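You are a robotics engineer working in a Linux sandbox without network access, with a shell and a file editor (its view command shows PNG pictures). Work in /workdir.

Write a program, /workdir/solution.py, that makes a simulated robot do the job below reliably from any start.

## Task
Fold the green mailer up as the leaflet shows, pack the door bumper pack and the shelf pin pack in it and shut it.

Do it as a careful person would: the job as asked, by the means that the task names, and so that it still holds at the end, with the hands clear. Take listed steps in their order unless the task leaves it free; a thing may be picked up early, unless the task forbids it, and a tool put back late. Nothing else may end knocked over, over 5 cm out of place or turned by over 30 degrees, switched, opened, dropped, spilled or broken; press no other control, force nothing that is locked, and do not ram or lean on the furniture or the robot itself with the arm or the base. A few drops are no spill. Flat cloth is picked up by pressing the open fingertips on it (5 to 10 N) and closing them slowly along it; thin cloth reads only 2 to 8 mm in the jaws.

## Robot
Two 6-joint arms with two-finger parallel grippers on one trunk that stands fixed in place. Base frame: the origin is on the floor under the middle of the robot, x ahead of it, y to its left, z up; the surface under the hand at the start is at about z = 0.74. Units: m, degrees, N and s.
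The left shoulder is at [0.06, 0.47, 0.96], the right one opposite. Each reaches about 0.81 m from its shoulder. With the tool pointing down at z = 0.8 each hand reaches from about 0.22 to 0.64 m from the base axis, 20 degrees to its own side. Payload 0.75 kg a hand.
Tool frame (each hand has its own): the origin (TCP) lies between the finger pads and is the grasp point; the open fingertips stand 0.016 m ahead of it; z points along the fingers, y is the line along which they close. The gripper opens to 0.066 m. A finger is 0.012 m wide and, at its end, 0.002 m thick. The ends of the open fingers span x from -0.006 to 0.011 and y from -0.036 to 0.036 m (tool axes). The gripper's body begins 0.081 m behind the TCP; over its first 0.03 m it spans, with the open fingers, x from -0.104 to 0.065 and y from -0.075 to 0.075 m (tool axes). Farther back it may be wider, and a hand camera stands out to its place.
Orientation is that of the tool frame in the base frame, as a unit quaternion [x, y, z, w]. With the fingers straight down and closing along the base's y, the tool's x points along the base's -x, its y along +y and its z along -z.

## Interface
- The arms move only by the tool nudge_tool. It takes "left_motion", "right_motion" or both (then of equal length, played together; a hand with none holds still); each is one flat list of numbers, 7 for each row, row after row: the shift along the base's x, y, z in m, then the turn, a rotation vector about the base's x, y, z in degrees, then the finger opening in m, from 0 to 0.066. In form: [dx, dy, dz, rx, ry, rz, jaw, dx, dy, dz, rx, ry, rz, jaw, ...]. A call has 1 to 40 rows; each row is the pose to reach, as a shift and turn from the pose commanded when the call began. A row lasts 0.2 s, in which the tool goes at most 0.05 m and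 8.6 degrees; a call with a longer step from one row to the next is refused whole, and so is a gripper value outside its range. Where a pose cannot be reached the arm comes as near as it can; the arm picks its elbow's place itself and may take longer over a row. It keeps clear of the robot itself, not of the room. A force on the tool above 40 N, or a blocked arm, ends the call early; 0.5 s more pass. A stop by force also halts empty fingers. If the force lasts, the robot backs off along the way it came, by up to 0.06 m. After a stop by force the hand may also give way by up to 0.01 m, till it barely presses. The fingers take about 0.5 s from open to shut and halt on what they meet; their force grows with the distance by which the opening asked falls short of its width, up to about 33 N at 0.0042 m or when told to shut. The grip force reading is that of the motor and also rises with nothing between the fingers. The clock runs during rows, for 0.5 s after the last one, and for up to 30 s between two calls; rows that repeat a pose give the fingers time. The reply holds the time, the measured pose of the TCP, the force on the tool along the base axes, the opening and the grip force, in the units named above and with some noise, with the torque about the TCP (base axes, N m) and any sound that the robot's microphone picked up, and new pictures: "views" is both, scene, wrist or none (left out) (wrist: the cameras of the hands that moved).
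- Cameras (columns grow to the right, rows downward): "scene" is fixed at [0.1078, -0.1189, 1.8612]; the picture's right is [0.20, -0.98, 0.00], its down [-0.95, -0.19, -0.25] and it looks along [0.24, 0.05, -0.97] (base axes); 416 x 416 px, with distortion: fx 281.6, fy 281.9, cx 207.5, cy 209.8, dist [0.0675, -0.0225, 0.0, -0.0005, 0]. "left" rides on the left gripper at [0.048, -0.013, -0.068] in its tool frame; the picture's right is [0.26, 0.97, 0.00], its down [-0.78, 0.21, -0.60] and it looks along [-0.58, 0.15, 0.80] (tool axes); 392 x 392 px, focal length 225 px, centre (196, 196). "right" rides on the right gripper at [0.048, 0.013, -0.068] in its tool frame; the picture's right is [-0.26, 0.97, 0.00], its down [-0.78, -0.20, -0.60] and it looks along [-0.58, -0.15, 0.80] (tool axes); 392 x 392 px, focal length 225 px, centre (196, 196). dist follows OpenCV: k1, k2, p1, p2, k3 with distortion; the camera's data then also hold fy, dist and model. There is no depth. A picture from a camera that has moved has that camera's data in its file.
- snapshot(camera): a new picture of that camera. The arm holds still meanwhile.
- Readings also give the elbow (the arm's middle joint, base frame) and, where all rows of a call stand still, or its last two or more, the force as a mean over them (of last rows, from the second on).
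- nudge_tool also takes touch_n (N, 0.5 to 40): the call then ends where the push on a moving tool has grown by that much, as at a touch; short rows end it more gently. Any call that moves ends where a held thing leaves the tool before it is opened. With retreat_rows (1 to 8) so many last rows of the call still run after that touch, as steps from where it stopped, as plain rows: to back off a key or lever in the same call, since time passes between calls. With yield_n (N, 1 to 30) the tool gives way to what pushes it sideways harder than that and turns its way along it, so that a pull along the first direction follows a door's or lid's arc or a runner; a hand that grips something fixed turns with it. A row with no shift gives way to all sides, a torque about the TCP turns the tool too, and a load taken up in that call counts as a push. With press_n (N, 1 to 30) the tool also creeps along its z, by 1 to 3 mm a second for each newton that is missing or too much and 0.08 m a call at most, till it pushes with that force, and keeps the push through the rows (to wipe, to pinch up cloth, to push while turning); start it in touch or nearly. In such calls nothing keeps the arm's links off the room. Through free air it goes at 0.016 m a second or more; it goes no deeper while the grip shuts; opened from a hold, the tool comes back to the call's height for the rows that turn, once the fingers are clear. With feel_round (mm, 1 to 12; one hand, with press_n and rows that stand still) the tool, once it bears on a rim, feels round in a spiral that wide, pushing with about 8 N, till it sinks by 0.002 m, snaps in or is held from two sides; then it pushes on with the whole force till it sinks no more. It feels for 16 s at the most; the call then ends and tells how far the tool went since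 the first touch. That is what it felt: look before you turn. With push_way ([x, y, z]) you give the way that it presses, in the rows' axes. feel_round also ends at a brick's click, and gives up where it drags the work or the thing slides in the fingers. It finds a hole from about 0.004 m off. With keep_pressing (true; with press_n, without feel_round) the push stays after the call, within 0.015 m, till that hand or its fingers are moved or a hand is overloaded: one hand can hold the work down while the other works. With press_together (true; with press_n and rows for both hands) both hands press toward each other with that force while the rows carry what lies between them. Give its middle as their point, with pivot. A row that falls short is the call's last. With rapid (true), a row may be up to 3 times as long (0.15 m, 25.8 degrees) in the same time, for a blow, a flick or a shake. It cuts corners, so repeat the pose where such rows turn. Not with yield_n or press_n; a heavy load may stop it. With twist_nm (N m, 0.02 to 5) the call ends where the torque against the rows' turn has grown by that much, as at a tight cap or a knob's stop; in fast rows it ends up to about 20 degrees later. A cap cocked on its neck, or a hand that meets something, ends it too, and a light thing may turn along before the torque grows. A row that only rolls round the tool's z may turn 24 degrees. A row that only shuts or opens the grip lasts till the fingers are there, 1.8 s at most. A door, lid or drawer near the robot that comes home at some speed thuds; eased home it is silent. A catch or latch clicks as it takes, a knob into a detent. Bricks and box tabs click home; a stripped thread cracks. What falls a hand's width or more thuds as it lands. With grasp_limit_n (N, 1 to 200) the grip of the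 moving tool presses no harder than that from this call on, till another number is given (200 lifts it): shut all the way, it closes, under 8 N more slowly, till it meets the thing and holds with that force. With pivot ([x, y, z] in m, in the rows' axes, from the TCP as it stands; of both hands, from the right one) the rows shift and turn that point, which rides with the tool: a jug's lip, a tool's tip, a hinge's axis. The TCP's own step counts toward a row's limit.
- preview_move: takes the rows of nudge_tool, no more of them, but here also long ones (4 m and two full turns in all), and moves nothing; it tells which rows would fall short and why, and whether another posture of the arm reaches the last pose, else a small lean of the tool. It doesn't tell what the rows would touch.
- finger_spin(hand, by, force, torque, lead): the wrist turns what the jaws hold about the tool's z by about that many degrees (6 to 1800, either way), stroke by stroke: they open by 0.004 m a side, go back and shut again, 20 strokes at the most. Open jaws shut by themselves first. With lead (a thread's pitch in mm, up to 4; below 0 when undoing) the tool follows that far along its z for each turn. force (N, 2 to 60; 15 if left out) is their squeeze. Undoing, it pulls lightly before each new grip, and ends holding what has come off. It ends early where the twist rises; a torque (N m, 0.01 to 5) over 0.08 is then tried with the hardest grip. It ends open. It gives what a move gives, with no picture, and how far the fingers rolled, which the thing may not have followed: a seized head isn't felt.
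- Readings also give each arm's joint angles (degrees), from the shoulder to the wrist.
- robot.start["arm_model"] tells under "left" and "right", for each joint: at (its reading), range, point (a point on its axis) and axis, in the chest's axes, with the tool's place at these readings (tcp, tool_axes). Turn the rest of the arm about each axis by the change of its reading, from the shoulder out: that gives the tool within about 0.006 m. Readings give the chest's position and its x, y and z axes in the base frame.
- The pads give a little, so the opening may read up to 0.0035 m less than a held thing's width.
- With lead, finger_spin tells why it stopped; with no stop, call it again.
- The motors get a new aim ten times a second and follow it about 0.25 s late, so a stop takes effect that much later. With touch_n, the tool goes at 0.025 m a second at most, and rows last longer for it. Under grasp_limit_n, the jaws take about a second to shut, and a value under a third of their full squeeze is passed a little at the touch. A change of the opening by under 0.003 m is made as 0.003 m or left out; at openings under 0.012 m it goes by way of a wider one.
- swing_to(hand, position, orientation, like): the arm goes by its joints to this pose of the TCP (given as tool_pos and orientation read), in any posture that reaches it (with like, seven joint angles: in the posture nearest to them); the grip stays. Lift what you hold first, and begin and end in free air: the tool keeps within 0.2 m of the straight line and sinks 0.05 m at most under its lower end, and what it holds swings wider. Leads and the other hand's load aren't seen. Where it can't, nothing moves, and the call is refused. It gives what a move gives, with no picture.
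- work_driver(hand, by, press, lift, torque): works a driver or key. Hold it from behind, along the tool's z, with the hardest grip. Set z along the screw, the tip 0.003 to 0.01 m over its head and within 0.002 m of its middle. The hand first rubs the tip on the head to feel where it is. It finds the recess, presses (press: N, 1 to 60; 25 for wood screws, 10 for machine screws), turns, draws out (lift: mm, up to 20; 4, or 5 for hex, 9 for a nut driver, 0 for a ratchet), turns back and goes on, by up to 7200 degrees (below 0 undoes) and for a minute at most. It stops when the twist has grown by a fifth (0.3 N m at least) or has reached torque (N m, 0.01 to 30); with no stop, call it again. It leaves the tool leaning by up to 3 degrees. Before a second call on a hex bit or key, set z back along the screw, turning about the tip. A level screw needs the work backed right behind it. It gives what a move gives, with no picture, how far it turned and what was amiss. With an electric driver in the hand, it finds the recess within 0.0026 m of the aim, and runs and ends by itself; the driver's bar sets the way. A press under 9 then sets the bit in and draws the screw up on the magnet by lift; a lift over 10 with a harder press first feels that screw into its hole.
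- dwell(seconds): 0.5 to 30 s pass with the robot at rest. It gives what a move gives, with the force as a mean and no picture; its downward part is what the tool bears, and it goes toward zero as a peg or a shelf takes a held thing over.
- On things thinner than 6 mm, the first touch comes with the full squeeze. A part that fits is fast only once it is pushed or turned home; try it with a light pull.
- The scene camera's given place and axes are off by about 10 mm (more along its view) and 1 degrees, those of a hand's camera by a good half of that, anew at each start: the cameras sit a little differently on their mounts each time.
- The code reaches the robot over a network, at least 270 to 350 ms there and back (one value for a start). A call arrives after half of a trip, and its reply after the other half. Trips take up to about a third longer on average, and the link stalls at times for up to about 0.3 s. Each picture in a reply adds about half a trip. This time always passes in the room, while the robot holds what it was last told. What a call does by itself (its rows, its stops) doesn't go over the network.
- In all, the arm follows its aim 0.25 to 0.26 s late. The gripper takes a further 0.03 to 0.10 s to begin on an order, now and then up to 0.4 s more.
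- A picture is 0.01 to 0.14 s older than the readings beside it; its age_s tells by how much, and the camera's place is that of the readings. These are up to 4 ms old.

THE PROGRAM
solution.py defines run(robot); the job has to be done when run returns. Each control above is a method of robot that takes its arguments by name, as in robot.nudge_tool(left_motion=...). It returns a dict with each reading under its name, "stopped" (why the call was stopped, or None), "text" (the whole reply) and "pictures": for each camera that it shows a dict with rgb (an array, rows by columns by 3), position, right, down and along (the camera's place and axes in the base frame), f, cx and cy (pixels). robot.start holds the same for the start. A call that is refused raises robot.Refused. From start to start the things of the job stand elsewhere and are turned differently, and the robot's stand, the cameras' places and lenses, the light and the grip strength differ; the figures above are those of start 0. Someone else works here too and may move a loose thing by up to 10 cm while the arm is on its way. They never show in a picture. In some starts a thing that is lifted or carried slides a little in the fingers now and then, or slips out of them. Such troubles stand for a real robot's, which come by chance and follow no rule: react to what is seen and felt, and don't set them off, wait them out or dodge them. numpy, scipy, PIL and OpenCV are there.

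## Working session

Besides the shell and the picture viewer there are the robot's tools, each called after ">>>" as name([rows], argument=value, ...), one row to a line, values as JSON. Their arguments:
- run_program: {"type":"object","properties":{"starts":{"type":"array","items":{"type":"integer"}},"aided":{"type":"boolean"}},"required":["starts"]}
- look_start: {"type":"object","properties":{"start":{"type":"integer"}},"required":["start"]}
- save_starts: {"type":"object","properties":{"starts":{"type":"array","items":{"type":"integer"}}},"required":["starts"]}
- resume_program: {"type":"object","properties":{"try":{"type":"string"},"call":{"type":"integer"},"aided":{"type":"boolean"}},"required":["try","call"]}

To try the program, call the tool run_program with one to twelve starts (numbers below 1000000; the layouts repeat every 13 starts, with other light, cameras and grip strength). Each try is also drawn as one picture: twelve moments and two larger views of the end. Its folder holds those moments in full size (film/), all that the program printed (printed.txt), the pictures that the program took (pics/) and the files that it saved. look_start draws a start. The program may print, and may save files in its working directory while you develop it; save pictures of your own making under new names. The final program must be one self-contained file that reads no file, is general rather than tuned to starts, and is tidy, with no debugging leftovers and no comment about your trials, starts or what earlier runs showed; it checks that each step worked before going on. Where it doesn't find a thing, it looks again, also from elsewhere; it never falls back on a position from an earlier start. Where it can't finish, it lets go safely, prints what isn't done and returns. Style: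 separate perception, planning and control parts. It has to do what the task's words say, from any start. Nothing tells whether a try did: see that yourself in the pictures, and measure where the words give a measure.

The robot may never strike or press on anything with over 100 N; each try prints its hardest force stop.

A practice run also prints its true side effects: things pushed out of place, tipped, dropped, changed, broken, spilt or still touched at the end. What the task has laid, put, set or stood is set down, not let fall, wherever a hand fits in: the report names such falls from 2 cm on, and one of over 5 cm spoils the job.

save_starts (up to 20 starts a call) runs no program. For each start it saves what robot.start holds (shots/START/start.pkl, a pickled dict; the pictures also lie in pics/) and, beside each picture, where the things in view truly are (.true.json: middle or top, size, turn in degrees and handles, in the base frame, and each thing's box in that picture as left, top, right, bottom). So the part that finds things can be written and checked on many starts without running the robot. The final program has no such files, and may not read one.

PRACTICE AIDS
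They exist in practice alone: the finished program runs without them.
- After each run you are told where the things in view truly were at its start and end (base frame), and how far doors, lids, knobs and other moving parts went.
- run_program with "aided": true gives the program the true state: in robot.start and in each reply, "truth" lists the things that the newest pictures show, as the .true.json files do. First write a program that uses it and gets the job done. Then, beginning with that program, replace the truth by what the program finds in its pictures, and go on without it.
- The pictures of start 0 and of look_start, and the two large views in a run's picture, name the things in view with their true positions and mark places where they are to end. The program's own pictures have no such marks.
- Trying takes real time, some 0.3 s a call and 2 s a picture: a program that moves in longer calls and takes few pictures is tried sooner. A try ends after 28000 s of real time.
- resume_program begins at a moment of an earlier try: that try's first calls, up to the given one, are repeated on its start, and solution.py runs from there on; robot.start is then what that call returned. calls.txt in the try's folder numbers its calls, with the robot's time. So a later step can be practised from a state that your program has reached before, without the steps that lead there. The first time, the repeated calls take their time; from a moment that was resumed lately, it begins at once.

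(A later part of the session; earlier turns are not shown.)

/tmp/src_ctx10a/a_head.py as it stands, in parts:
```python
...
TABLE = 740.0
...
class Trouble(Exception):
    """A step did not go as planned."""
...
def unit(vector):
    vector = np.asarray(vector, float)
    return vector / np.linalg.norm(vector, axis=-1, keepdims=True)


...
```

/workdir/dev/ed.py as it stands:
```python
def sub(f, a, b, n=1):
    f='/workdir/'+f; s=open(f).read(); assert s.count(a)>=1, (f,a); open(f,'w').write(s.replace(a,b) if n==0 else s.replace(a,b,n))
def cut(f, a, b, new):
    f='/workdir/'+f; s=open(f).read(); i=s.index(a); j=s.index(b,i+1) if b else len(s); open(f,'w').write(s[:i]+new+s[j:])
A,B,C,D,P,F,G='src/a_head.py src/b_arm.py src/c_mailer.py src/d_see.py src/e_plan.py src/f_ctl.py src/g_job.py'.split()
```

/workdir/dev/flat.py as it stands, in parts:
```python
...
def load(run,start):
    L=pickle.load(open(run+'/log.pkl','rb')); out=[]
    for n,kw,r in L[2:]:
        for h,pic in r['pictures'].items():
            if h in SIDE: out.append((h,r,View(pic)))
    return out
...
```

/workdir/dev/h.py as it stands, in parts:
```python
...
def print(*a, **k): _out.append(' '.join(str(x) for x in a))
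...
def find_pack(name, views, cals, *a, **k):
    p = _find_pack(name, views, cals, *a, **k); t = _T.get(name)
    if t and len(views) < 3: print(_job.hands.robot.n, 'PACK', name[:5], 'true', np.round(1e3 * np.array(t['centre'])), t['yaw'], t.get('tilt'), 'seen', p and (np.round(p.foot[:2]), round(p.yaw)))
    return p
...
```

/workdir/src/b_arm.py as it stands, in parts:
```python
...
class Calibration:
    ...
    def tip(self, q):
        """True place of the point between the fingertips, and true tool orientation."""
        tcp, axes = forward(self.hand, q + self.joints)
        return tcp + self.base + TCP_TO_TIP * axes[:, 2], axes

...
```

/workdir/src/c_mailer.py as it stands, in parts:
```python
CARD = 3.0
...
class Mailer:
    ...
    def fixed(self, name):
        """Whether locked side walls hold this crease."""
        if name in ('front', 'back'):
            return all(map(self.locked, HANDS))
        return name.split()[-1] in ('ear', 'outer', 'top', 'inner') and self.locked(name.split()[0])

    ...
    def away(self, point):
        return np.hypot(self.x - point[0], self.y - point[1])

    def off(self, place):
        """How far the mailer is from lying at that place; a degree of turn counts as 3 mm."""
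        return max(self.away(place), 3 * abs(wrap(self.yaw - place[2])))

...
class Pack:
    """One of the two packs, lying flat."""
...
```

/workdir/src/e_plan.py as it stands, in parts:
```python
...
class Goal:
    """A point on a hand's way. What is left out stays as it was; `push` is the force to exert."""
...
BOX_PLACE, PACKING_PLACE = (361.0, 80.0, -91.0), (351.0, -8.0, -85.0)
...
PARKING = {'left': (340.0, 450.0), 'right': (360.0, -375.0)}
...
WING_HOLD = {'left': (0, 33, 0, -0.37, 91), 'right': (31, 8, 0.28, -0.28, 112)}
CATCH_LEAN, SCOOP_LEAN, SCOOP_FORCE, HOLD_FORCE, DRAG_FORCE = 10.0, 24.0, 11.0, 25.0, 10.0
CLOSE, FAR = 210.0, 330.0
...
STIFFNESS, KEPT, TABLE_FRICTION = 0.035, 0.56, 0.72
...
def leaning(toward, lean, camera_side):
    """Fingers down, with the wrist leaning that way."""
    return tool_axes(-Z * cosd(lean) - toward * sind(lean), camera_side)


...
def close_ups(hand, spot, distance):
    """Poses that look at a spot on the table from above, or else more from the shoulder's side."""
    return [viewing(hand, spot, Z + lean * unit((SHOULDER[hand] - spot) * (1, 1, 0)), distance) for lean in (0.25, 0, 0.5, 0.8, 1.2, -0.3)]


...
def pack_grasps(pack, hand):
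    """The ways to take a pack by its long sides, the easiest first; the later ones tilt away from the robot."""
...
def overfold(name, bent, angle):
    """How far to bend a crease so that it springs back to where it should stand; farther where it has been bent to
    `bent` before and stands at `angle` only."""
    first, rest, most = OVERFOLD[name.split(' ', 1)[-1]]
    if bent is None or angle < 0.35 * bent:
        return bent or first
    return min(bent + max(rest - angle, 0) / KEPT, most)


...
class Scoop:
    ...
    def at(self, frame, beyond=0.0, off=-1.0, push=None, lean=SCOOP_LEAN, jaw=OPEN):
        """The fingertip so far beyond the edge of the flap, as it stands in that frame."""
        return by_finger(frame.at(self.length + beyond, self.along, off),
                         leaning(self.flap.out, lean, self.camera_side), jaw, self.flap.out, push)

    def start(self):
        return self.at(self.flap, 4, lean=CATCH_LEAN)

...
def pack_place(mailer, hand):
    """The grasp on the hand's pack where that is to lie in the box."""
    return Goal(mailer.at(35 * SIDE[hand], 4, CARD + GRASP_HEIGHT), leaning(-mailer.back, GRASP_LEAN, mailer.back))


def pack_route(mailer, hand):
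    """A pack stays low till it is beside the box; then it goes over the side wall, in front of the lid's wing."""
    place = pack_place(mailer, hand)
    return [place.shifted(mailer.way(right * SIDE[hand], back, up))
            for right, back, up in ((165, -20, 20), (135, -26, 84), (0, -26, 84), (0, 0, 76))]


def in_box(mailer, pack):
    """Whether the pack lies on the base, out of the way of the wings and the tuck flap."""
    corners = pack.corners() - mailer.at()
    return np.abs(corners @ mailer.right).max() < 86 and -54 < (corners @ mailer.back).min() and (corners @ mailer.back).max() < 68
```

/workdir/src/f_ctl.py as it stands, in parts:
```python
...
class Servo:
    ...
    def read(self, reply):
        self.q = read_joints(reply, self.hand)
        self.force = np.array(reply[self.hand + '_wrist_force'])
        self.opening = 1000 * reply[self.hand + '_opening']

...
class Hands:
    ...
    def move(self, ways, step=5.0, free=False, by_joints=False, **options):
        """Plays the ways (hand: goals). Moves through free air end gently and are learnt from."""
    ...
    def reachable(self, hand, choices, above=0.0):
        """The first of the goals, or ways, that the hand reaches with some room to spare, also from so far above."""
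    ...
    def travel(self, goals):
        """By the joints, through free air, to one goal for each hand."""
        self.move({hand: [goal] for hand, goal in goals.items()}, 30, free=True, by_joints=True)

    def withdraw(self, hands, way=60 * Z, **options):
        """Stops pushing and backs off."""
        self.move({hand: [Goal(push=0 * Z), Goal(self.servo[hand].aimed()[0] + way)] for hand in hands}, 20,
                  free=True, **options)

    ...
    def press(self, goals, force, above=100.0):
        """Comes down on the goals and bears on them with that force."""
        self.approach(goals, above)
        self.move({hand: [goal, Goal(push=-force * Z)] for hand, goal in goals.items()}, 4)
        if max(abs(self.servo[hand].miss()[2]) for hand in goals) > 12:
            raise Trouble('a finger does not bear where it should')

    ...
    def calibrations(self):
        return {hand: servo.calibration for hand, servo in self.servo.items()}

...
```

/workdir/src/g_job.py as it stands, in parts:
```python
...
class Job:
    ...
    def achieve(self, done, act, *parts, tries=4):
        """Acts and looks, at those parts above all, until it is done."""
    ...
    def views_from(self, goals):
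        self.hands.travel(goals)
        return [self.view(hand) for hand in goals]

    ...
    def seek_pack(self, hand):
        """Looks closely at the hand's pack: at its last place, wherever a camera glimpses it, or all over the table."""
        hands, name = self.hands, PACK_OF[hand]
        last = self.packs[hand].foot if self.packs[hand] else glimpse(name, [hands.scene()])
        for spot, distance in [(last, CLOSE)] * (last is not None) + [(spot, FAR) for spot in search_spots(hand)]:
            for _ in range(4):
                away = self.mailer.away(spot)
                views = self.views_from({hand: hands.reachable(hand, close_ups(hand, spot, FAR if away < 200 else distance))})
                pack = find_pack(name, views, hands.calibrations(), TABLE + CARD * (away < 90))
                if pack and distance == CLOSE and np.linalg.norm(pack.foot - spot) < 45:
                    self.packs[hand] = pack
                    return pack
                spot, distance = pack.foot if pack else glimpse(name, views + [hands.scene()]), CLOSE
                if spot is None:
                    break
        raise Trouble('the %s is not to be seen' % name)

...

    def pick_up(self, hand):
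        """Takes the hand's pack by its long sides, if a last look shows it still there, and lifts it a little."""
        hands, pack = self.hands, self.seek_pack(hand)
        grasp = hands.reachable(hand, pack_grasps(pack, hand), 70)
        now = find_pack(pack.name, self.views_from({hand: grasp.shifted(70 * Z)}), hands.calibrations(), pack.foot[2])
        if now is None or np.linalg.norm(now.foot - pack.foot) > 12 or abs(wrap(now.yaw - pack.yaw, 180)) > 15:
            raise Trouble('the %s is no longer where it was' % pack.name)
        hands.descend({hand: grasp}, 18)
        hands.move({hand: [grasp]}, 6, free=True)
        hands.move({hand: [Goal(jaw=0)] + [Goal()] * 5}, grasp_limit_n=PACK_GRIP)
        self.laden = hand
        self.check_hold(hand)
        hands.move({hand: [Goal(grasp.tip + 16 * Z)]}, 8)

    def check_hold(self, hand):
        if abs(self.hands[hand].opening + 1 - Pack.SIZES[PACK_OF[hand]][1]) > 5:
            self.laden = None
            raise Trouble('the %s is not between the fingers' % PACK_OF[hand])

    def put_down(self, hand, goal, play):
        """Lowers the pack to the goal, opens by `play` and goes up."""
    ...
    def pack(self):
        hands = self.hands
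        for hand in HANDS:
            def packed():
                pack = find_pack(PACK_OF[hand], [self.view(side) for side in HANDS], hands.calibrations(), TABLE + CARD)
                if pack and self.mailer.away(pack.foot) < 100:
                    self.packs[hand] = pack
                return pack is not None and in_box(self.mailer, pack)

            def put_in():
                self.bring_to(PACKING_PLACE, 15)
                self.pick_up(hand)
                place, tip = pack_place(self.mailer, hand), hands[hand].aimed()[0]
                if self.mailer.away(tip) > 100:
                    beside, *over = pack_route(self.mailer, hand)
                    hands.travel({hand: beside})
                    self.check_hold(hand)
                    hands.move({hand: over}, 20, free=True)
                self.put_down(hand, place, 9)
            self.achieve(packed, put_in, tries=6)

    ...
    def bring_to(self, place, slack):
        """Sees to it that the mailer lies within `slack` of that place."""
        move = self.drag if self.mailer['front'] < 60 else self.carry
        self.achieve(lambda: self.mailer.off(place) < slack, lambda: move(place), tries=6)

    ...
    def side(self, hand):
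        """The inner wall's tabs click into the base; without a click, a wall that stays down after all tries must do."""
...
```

```bash
cd /workdir; cat > /tmp/p5.py <<'EOF'
exec(open('/workdir/dev/ed.py').read())
sub(P,'''    return min(bent + max(rest - angle, 0) / KEPT, most)''','''    return min(bent + np.clip((rest - angle) / KEPT, 0, 8), most)''')
sub(P,'HOLD_FORCE, DRAG_FORCE = 10.0, 24.0, 11.0, 25.0, 10.0','HOLD_FORCE, DRAG_FORCE, SLIDE_FORCE = 10.0, 24.0, 11.0, 25.0, 10.0, 7.0')
sub(P,'''def in_box(mailer, pack):''','''def pack_slides(mailer, pack, hand):
    """Ways on which shut fingers on a pack's top slide it: in the box to its place, else toward the table's side."""
    top, place = pack.foot + pack.size[2] * Z, pack_place(mailer, hand)
    if mailer.holds(pack.foot):
        way, choices = (place.tip - top) * (1, 1, 0), [place.axes]
    else:
        way = 110 * unit(np.r_[PARKING[hand], top[2]] - top)
        choices = [leaning(unit(way), lean, -X) for lean in (20, 30, 40)]
    return [[Goal(top, axes, 0), Goal(top + way, axes, push=SLIDE_FORCE * (0.5 * unit(way) - Z))] for axes in choices]


def in_box(mailer, pack):''')
sub(C,'''    def off(self, place):''','''    def holds(self, point, margin=0.0):
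        """Whether the walls stand and the point lies between them, or within the margin around them."""
        offset = point - self.at()
        return self.fixed('front') and abs(offset @ self.right) < 100 + margin and abs(offset @ self.back) < 64 + margin

    def off(self, place):''')
cut(G,'    def pick_up(self, hand):','        now = find_pack(','''    def slide(self, hand, pack):
        hands = self.hands
        way = hands.reachable(hand, pack_slides(self.mailer, pack, hand), 100)
        hands.press({hand: way[0]}, SLIDE_FORCE)
        hands.move({hand: way}, 8)
        hands.withdraw([hand], 100 * Z)
        self.packs[hand] = Pack(pack.name, *way[-1].tip[:2], pack.yaw, pack.foot[2])

    def plan_grasp(self, hand):
        """Gives the hand's pack and a grasp on it; one that lies out of reach or against the box is slid clear first."""
        for _ in range(3):
            pack = self.seek_pack(hand)
            if not self.mailer.holds(pack.foot, 70):
                with suppress(Trouble):
                    return pack, self.hands.reachable(hand, pack_grasps(pack, hand), 70)
            self.slide(hand, pack)
            if self.mailer.holds(pack.foot):
                break
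        raise Trouble('the %s does not lie where the fingers can take it' % pack.name)

    def pick_up(self, hand):
        """Takes the hand's pack by its long sides, if a last look shows it still there, and lifts it a little."""
        hands, (pack, grasp) = self.hands, self.plan_grasp(hand)
''')
cut(G,'''            def put_in():''','''            self.achieve(packed''','''            def put_in():
                if self.mailer.holds(self.packs[hand].foot):
                    return self.slide(hand, self.seek_pack(hand))
                self.bring_to(PACKING_PLACE, 15)
                self.pick_up(hand)
                beside, *over = pack_route(self.mailer, hand)
                hands.travel({hand: beside})
                self.check_hold(hand)
                hands.move({hand: over}, 20, free=True)
                self.put_down(hand, pack_place(self.mailer, hand), 9)
''')
sub(G,'if pack and self.mailer.away(pack.foot) < 100:','if pack and self.mailer.holds(pack.foot):')
sub(G,'''                away = self.mailer.away(spot)
                views = self.views_from({hand: hands.reachable(hand, close_ups(hand, spot, FAR if away < 200 else distance))})
                pack = find_pack(name, views, hands.calibrations(), TABLE + CARD * (away < 90))
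''','''                away = self.mailer.away(spot)
                views = self.views_from({hand: hands.reachable(hand, close_ups(hand, spot, FAR if away < 200 else distance))})
                pack = find_pack(name, views, hands.calibrations(), TABLE + CARD * (away < 90))
''')
EOF
python3 /tmp/p5.py; cat dev/e30.py; cat > /tmp/cov.py <<'EOF'
import sys,glob,pickle,numpy as np
g={}; exec(''.join(open(f).read() for f in sorted(glob.glob('/workdir/src/[a-f]_*.py'))),g)
class R: start=pickle.load(open('/workdir/shots/0/start.pkl','rb'))
H=g['Hands'](R); m=g['Mailer'](300,0,-90)
def ok(h,c,a):
    try: H.reachable(h,c,a); return True
    except g['Trouble']: return False
for h,ys in (('left',range(60,621,40)),('right',range(-60,-561,-40))):
    print(h, list(range(150,741,30)))
    for y in ys:
        s=''
        for x in range(150,741,30):
            P=[g['Pack'](g['PACK_OF'][h],x,y,a) for a in range(0,180,30)]; n=sum(ok(h,g['pack_grasps'](p,h),70) for p in P)
            s+=' %s%s%s'%('.' if n==6 else n,'s' if ok(h,g['pack_slides'](m,P[0],h),100) else '-','v' if ok(h,g['close_ups'](h,P[0].foot,g['CLOSE']),0) else '-')
        print('%5d'%y,s)
EOF
python3 /tmp/cov.py
```

```text
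def _exp(s):
    s.seat('right', s.hands.clicks + 2)
    s.hands.move({'right': [Goal(axes=wall_grip(s.mailer, 'right', 0).axes, push=0 * Z)] + [Goal(jaw=jaw) for jaw in (14, 20, 30, 30, 30, 30)]}, grasp_limit_n=FULL_GRIP); s.note('open', 'right')
Job.steps = lambda s: [('x', lambda: _exp(s))] * 20
left [150, 180, 210, 240, 270, 300, 330, 360, 390, 420, 450, 480, 510, 540, 570, 600, 630, 660, 690, 720]
   60  0-v 0-v 3-v .sv .sv .sv .sv .sv .sv .sv .sv .sv 3sv 0sv 0sv 0sv 0-v 0-v 0-v 0-v
  100  0-v 0-v 3-v .sv .sv .sv .sv .sv .sv .sv .sv .sv .sv 2sv 0sv 0sv 0sv 0-v 0-v 0-v
  140  0-v 0-v 3-v .sv .sv .sv .sv .sv .sv .sv .sv .sv 5sv 4sv 2sv 0sv 0sv 0sv 0-v 0-v
  180  0-v 0-v 3-v .sv .sv .sv .sv .sv .sv .sv .sv .sv .sv .sv 5sv 1sv 0sv 0sv 0sv 0-v
  220  0-v 0-v 3-v .sv .sv .sv .sv .sv .sv .sv .sv .sv .sv .sv .sv 5sv 0sv 0sv 0sv 0sv
  260  0-v 0-v 3sv .sv .sv .sv .sv .sv .sv .sv .sv .sv .sv .sv .sv .sv 3sv 0sv 0sv 0sv
  300  0-v 0-v 3sv .sv .sv .sv .sv .sv .sv .sv .sv .sv .sv .sv .sv .sv 4sv 0sv 0sv 0sv
  340  0-v 0-v 3sv .sv .sv .sv .sv .sv .sv .sv .sv .sv .sv .sv .sv .sv .sv 2sv 0sv 0sv
  380  0-v 0sv 3sv .sv .sv .sv .sv .sv .sv .sv .sv .sv .sv .sv .sv .sv .sv 2sv 0sv 0sv
  420  0-v 0sv 3sv .sv .sv .sv .sv .sv .sv .sv .-v .-v .-v .sv .sv .sv 5sv 2sv 0sv 0sv
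  460  0sv 0sv 3sv .sv .sv .sv .sv .-v .-v .sv .-v .-v .-v .sv .sv .sv 5sv 2sv 0sv 0sv
  500  0-v 0sv 3sv .sv .sv .sv .sv .sv .sv .sv .sv .sv .sv .sv .sv .sv 5sv 2sv 0sv 0sv
  540  0-v 0sv 3sv .sv .sv .sv .sv .sv .sv .sv .sv .sv .sv .sv .sv .sv 5sv 2sv 0sv 0sv
  580  0-v 0-v 3sv .sv .sv .sv .sv .sv .sv .sv .sv .sv .sv .sv .sv .sv .sv 2sv 0sv 0sv
  620  0-v 0-v 3sv .sv .sv .sv .sv .sv .sv .sv .sv .sv .sv .sv .sv .sv 4sv 0sv 0sv 0sv
right [150, 180, 210, 240, 270, 300, 330, 360, 390, 420, 450, 480, 510, 540, 570, 600, 630, 660, 690, 720]
  -60  0-v 0-v 3-v .sv .sv .sv .sv .sv .sv .sv .sv .sv 3sv 0sv 0sv 0sv 0sv 0-v 0-v 0-v
 -100  0-v 0-v 3-v .sv .sv .sv .sv .sv .sv .sv .sv .sv .sv 2sv 0sv 0sv 0sv 0sv 0-v 0-v
 -140  0-v 0-v 3-v .sv .sv .sv .sv .sv .sv .sv .sv .sv 5sv 4sv 2sv 0sv 0sv 0sv 0-v 0-v
 -180  0-v 0-v 3sv .sv .sv .sv .sv .sv .sv .sv .sv .sv .sv .sv 5sv 1sv 0sv 0sv 0-v 0-v
 -220  0-v 0-v 3sv .sv .sv .sv .sv .sv .sv .sv .sv .sv .sv .sv .sv 5sv 0sv 0sv 0sv 0-v
 -260  0-v 0-v 3sv .sv .sv .sv .sv .sv .sv .sv .sv .sv .sv .sv .sv .sv 3sv 0sv 0sv 0-v
 -300  0-v 0sv 3sv .sv .sv .sv .sv .sv .sv .sv .sv .sv .sv .sv .sv .sv 4sv 0sv 0sv 0sv
 -340  0-v 0sv 3sv .sv .sv .sv .sv .sv .sv .sv .-v .-v .-v .sv .sv .sv .sv 2sv 0sv 0sv
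 -380  0sv 0sv 3sv .sv .sv .sv .sv .sv .sv .sv .sv .sv .sv .sv .sv .sv .sv 2sv 0sv 0sv
 -420  0-v 0sv 3sv .sv .sv .sv .sv .sv .sv .sv .sv .sv .sv .sv .sv .sv 5sv 2sv 0sv 0sv
 -460  0-v 0sv 3sv .sv .sv .sv .sv .sv .sv .sv .sv .sv .sv .sv .sv .sv 5sv 2sv 0sv 0sv
 -500  0-v 0-v 3sv .sv .sv .sv .sv .sv .sv .sv .sv .sv .sv .sv .sv .sv 5sv 2sv 0sv 0sv
 -540  0-v 0-v 3sv .sv .sv .sv .sv .sv .sv .sv .sv .sv .sv .sv .sv .sv 5sv 2sv 0sv 0sv
```

```bash
cd /workdir && ls && ls dev src && cmp solution.py dev/final_v1.py && echo same && wc -l src/*.py
```

```text
dev
pics
runs
shots
solution.py
src
start0
v
dev:
b.sh
build.py
chk.py
ctl0.py
dd.sh
df.py
dry.py
e1.py
e10.py
e11.py
e12.py
e13.py
e14.py
e15.py
e16.py
e17.py
e18.py
e19.py
e2.py
e20.py
e21.py
e22.py
e23.py
e24.py
e25.py
e26.py
e27.py
e28.py
e29.py
e3.py
e30.py
e4.py
e5.py
e6.py
e7.py
e8.py
e9.py
ed.py
ev.py
ev2.py
evp.py
final.py
final_v1.py
flat.py
give.py
h.py
hold.py
j.py
jt.py
kin.py
lib0.py
log.py
mk.sh
mkset.py
mont.py
o.py
ortho.py
out.sh
packset.py
pick.py
pics.py
plot.py
servo.py
set.pkl
set2.pkl
showp.py
tr.py
truepose.pkl
x0.py

src:
a_head.py
b_arm.py
c_mailer.py
d_see.py
e_plan.py
f_ctl.py
g_job.py
h_run.py
same
   71 src/a_head.py
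  102 src/b_arm.py
  166 src/c_mailer.py
  319 src/d_see.py
  374 src/e_plan.py
  237 src/f_ctl.py
  569 src/g_job.py
   14 src/h_run.py
 1852 total
```

```bash
cd /workdir && cat src/a_head.py src/b_arm.py src/c_mailer.py
```

```text
"""Folds the green mailer, packs the two packs in it and shuts it.

Lengths are in mm, angles of card and tool in degrees, joint angles in radians.
The parts: geometry, perception, planning, control, and the job itself.
"""
import re
from contextlib import suppress
from itertools import product

import cv2
import numpy as np
from scipy.ndimage import map_coordinates
from scipy.optimize import least_squares
from scipy.spatial.transform import Rotation

HANDS = ('left', 'right')
SIDE = {'left': -1.0, 'right': 1.0}
OTHER = {'left': 'right', 'right': 'left'}
TABLE = 740.0
X, Y, Z = np.eye(3)


class Trouble(Exception):
    """A step did not go as planned."""


# ======================================================================= geometry

def sind(angle):
    return np.sin(np.radians(angle))


def cosd(angle):
    return np.cos(np.radians(angle))


def wrap(angle, period=360.0):
    return (angle + period / 2) % period - period / 2


def unit(vector):
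    vector = np.asarray(vector, float)
    return vector / np.linalg.norm(vector, axis=-1, keepdims=True)


def turn(vector):
    """Rotation matrix of a rotation vector in radians."""
    angle = float(np.sqrt(np.dot(vector, vector)))
    if angle < 1e-12:
        return np.eye(3)
    x, y, z = np.asarray(vector) / angle
    cross = np.array([[0, -z, y], [z, 0, -x], [-y, x, 0]])
    return np.eye(3) + np.sin(angle) * cross + (1 - np.cos(angle)) * cross @ cross


def about(axis, angle):
    return turn(np.radians(angle) * np.asarray(axis, float))


def turn_between(start, end):
    """Rotation vector (radians, base axes) that takes one orientation to the other."""
    return Rotation.from_matrix(end @ start.T).as_rotvec()


def tool_axes(along, camera_side):
    """Tool orientation with the fingers along one direction and the camera toward another."""
    z = unit(along)
    x = unit(camera_side - z * np.dot(camera_side, z))
    return np.c_[x, np.cross(z, x), z]


SHOULDER = {'left': np.array([60.0, 470.0, 960.0]), 'right': np.array([60.0, -470.0, 960.0])}
UPPER_ARM, FOREARM, WRIST_TO_TCP, TCP_TO_TIP = np.array([60.0, 0.0, 300.0]), 300.0, 199.4, 16.0
JOINT_LOW = np.radians([-170, -100, 6, -165, 8, -170])
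JOINT_HIGH = np.radians([170, 67, 172, 165, 120, 170])
OPEN = 66.0
GRIPPER = np.array([corner for box in (((-30, 12), (-76, 76), (-81, -105)), ((30, 62), (-26, 26), (-70, -95)),
                                       ((-104, -30), (-21, 21), (-95, -140)))
                    for corner in product(*(np.linspace(*span, 5) for span in box))])
SHELF_FRONT, SHELF_TOP = 160.0, 830.0


def arm_links(hand, q):
    """Joint axes, elbow, wrist and tool orientation at these joint angles."""
    side = SIDE[hand]
    axes = turn(side * q[0] * Z) @ turn(q[1] * Y)
    pitch = axes[:, 1]
    elbow = SHOULDER[hand] + axes @ UPPER_ARM
    axes = axes @ turn(q[2] * Y)
    forearm = axes[:, 2]
    axes = axes @ turn(side * q[3] * Z) @ turn(q[4] * Y)
    joints = np.array([side * Z, pitch, pitch, side * forearm, axes[:, 1], side * axes[:, 2]])
    return joints, elbow, elbow + FOREARM * forearm, axes @ turn(side * q[5] * Z)


def forward(hand, q):
    """Place of the TCP and orientation of the tool."""
    _, _, wrist, axes = arm_links(hand, q)
    return wrist + WRIST_TO_TCP * axes[:, 2], axes


def inverse(hand, tcp, axes, near=None):
    """Joint angles for a TCP pose (wrist bent forward, or nearest to `near`); None if too far."""
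    side = SIDE[hand]
    wrist = tcp - WRIST_TO_TCP * axes[:, 2] - SHOULDER[hand]
    upper, crank = np.linalg.norm(UPPER_ARM), np.arctan2(UPPER_ARM[0], UPPER_ARM[2])
    cosine = (wrist @ wrist - upper ** 2 - FOREARM ** 2) / (2 * upper * FOREARM)
    if abs(cosine) >= 1:
        return None
    waist, bend = np.arctan2(wrist[1], wrist[0]), np.arccos(cosine)
    lift = (np.arctan2(np.hypot(*wrist[:2]), wrist[2]) - crank
            - np.arctan2(FOREARM * np.sin(bend), upper + FOREARM * cosine))
    rest = (turn(waist * Z) @ turn((lift + bend + crank) * Y)).T @ axes
    choices = [np.array([side * waist, lift, bend + crank,
                         side * np.arctan2(way * rest[1, 2], way * rest[0, 2]),
                         way * np.arccos(np.clip(rest[2, 2], -1, 1)),
                         side * np.arctan2(way * rest[2, 1], -way * rest[2, 0])]) for way in (1, -1)]
    return choices[0] if near is None else min(choices, key=lambda q: np.abs(q - near).sum())


def shelf_gap(hand, q):
    """How far the gripper's body stays from the robot's own shelf, which overhangs the table."""
    tcp, axes = forward(hand, q)
    x, _, z = (tcp + GRIPPER @ axes.T).T
    return np.hypot(np.maximum(x - SHELF_FRONT, 0), np.maximum(z - SHELF_TOP, 0)).min()


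def jacobian(hand, q, point):
    """Motion of a point on the tool (3 rows) and turn of the tool (3 rows) by each joint."""
    joints, elbow, wrist, _ = arm_links(hand, q)
    pivots = np.array([SHOULDER[hand], SHOULDER[hand], elbow, wrist, wrist, wrist])
    return np.c_[np.cross(joints, point - pivots), joints].T


def weight_sag(hand, q):
    """How far the arm's own weight turns each soft joint."""
    joints, elbow, wrist, axes = arm_links(hand, q)
    upper, fore, along, across = (-np.cross(joints, lever)[:, 2] for lever in (
        (elbow - SHOULDER[hand]) / 1000, (wrist - elbow) / 1000, axes[:, 2], axes[:, 0]))
    return np.radians([0, 3.9 * upper[1] + fore[1] + 0.42 * along[1], 1.7 * fore[2] + 0.03 * along[2],
                       0.48 * along[3], 0.53 * along[4], -0.28 * across[5]])


def read_joints(reply, hand):
    """Joint angles of a reply, refined by the finer reading of the tool's place."""
    q = np.radians(np.delete(reply[hand + '_joint angles'], 2))
    tcp = 1000 * np.array(reply[hand + '_tool_pos'])
    slope = jacobian(hand, q, tcp)[:3]
    return q + slope.T @ np.linalg.solve(slope @ slope.T + 2e3 * np.eye(3), tcp - forward(hand, q)[0])


class Calibration:
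    """How one arm and its camera truly stand, against what the readings say."""

    def __init__(self, hand, values=None):
        self.hand = hand
        self.values = np.zeros(15) if values is None else values
        self.joints, self.base = np.radians(self.values[:6]), self.values[6:9]
        self.mount, self.tilt = self.values[9:12], np.radians(self.values[12:])

    def tip(self, q):
        """True place of the point between the fingertips, and true tool orientation."""
        tcp, axes = forward(self.hand, q + self.joints)
        return tcp + self.base + TCP_TO_TIP * axes[:, 2], axes

    def joints_for(self, tip, axes):
        """Joint readings at which the fingertips truly stand so; None if out of reach."""
        q = inverse(self.hand, tip - TCP_TO_TIP * axes[:, 2] - self.base, axes)
        if q is None or (q - self.joints < JOINT_LOW).any() or (q - self.joints > JOINT_HIGH).any():
            return None
        return q - self.joints


CARD = 3.0


class Panel:
    """A panel of the blank: it hangs on `parent` at `crease` mm from the blank's middle, toward `out`.

    Its outline is given as (distance from the crease, place along the crease).
    """

    def __init__(self, parent, out, crease, outline):
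        self.parent, self.out, self.crease = parent, out, crease
        self.along = Y if out[0] else X
        self.outline = np.array(outline, float)
        self.width = np.ptp(self.outline[self.outline[:, 0] == self.outline[:, 0].min(), 1])
        self.flat = (crease + self.outline[:, :1]) * out + self.outline[:, 1:] * self.along

    def cut_sides(self, panels):
        """The sides of the outline that are cut edges rather than creases, as pairs of corner numbers."""
        creases = [p for p in panels.values() if p.parent and self in (p, panels[p.parent])]
        sides = [(i - 1, i) for i in range(len(self.flat))]
        return np.array([side for side in sides if not any(
            np.abs(self.flat[list(side)] @ p.out - p.crease).max() < 1 for p in creases)], int).reshape(-1, 2)


def mirrored(half):
    return half + [(out, -along) for out, along in half[::-1]]


def blank():
    panels = {
        'base': Panel(None, Y, 0.0, mirrored([(-64, 103.2), (64, 103.2)])),
        'front': Panel('base', -Y, 64.0, mirrored([(0, 100), (62.6, 100), (62.6, 10), (55.5, 7), (52.6, 0.1)])),
        'back': Panel('base', Y, 64.0, mirrored([(0, 100), (62.8, 100)])),
        'lid': Panel('back', Y, 126.8, mirrored([(0, 92), (125.1, 92)])),
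        'tuck': Panel('lid', Y, 251.9, mirrored([(0, 87), (37, 87), (45, 84.7), (53, 77.5), (55.8, 68)]))}
    ear = [(0, 67.9), (57.6, 67.9), (60.4, 71), (60.4, 109), (35.1, 122.6), (0, 124.9)]
    wing = [(0, 130), (11, 132), (18, 136), (28, 144.5), (38, 156.5), (54.3, 181), (54.3, 225.5), (0, 244.6)]
    for hand in HANDS:
        out = SIDE[hand] * X
        panels.update({
            hand + ' front ear': Panel('front', out, 99.9, [(a, -b) for a, b in ear]),
            hand + ' back ear': Panel('back', out, 99.9, ear),
            hand + ' outer': Panel('base', out, 103.2, mirrored([(0, 65.3), (63.2, 65.3)])),
            hand + ' top': Panel(hand + ' outer', out, 166.4, mirrored([(0, 61.2), (6.7, 61.2)])),
            hand + ' inner': Panel(hand + ' top', out, 173.1, mirrored([(0, 61.2), (60.9, 58)])),
            hand + ' wing': Panel('lid', out, 92.0, wing)})
    return panels


PANELS = blank()
CREASES = tuple(PANELS)[1:]
CUT_SIDES = {name: panel.cut_sides(PANELS) for name, panel in PANELS.items()}
SLOTS = [(np.array([(95, 21, 0), (99.3, 21, 0), (99.3, 47.5, 0), (95, 47.5, 0)]) * (SIDE[hand], end, 0), hand)
         for hand in HANDS for end in (-1, 1)]


def side_angles(hand, outer, over):
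    """The creases of a side whose outer wall is up so far and whose inner wall is turned `over` from it."""
    return {hand + ' outer': outer, hand + ' top': over / 2, hand + ' inner': over / 2}


class Frame:
    """Where a panel is: its crease, the ways out from and along the crease, its inner face's normal."""

    def __init__(self, origin, out, along, normal):
        self.origin, self.out, self.along, self.normal = origin, out, along, normal

    def way(self, out=0.0, along=0.0, normal=0.0):
        return out * self.out + along * self.along + normal * self.normal

    def at(self, out=0.0, along=0.0, normal=0.0):
        return self.origin + self.way(out, along, normal)

    def bent(self, angle):
        """The same frame, folded about its crease by so much more."""
        return Frame(self.origin, self.way(cosd(angle), 0, sind(angle)), self.along,
                     self.way(-sind(angle), 0, cosd(angle)))


class Mailer:
    """The mailer's place on the table and the angle of each crease (0 is flat)."""

    def __init__(self, x, y, yaw, angles=None):
        self.x, self.y, self.yaw = self.place = np.array([x, y, yaw], float)
        self.angles = dict.fromkeys(CREASES, 0.0)
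        self.angles.update(angles or {})
        self.right, self.back, _ = about(Z, yaw).T
        self.poses = {'base': (np.c_[self.right, self.back, Z], self.at(up=CARD / 2))}

    def __getitem__(self, crease):
        return self.angles[crease]

    def over(self, hand):
        """How far the inner side wall is turned from the outer one."""
        return self[hand + ' top'] + self[hand + ' inner']

    def locked(self, hand):
        return self.over(hand) > 165 and self[hand + ' outer'] > 80

    def covered(self, name):
        return name.endswith('ear') and self.locked(name.split()[0])

    def fixed(self, name):
        """Whether locked side walls hold this crease."""
        if name in ('front', 'back'):
            return all(map(self.locked, HANDS))
        return name.split()[-1] in ('ear', 'outer', 'top', 'inner') and self.locked(name.split()[0])

    def folded(self, angles):
        return Mailer(self.x, self.y, self.yaw, {**self.angles, **angles})

    def placed(self, x, y, yaw):
        return Mailer(x, y, yaw, self.angles)

    def away(self, point):
        return np.hypot(self.x - point[0], self.y - point[1])

    def holds(self, point, margin=0.0):
        """Whether the walls stand and the point lies between them, or within the margin around them."""
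        offset = point - self.at()
        return self.fixed('front') and abs(offset @ self.right) < 100 + margin and abs(offset @ self.back) < 64 + margin

    def off(self, place):
        """How far the mailer is from lying at that place; a degree of turn counts as 3 mm."""
        return max(self.away(place), 3 * abs(wrap(self.yaw - place[2])))

    def way(self, right=0.0, back=0.0, up=0.0):
        return right * self.right + back * self.back + up * Z

    def at(self, right=0.0, back=0.0, up=0.0):
        """A point given from the middle of the base and the table's top."""
        return np.array([self.x, self.y, TABLE]) + self.way(right, back, up)

    def pose(self, name):
        """Rotation and shift that take a panel from the flat blank's axes to its place."""
        if name not in self.poses:
            panel = PANELS[name]
            axes, shift = self.pose(panel.parent)
            bent = axes @ about([panel.out[1], -panel.out[0], 0], self.angles[name])
            self.poses[name] = bent, shift + (axes - bent) @ panel.out * panel.crease
        return self.poses[name]

    def frame(self, name, angle=None):
        """A panel's frame, as it stands or with its own crease at the given angle."""
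        panel, (axes, shift) = PANELS[name], self.pose(name)
        frame = Frame(shift + axes @ panel.out * panel.crease, axes @ panel.out, axes @ panel.along, axes[:, 2])
        return frame if angle is None else frame.bent(angle - self.angles[name])

    def corners(self, name):
        axes, shift = self.pose(name)
        return PANELS[name].flat @ axes.T + shift


class Pack:
    """One of the two packs, lying flat."""

    SIZES = {'door bumper pack': np.array([90.0, 50.0, 18.0]), 'shelf pin pack': np.array([75.0, 45.0, 18.0])}

    def __init__(self, name, x, y, yaw, floor=TABLE):
        self.name, self.size, self.foot, self.yaw = name, self.SIZES[name], np.array([x, y, floor]), yaw

    def corners(self):
        unit_box = np.array([(x, y, z) for x in (-0.5, 0.5) for y in (-0.5, 0.5) for z in (0, 1)])
        return (unit_box * self.size) @ about(Z, self.yaw).T + self.foot
```

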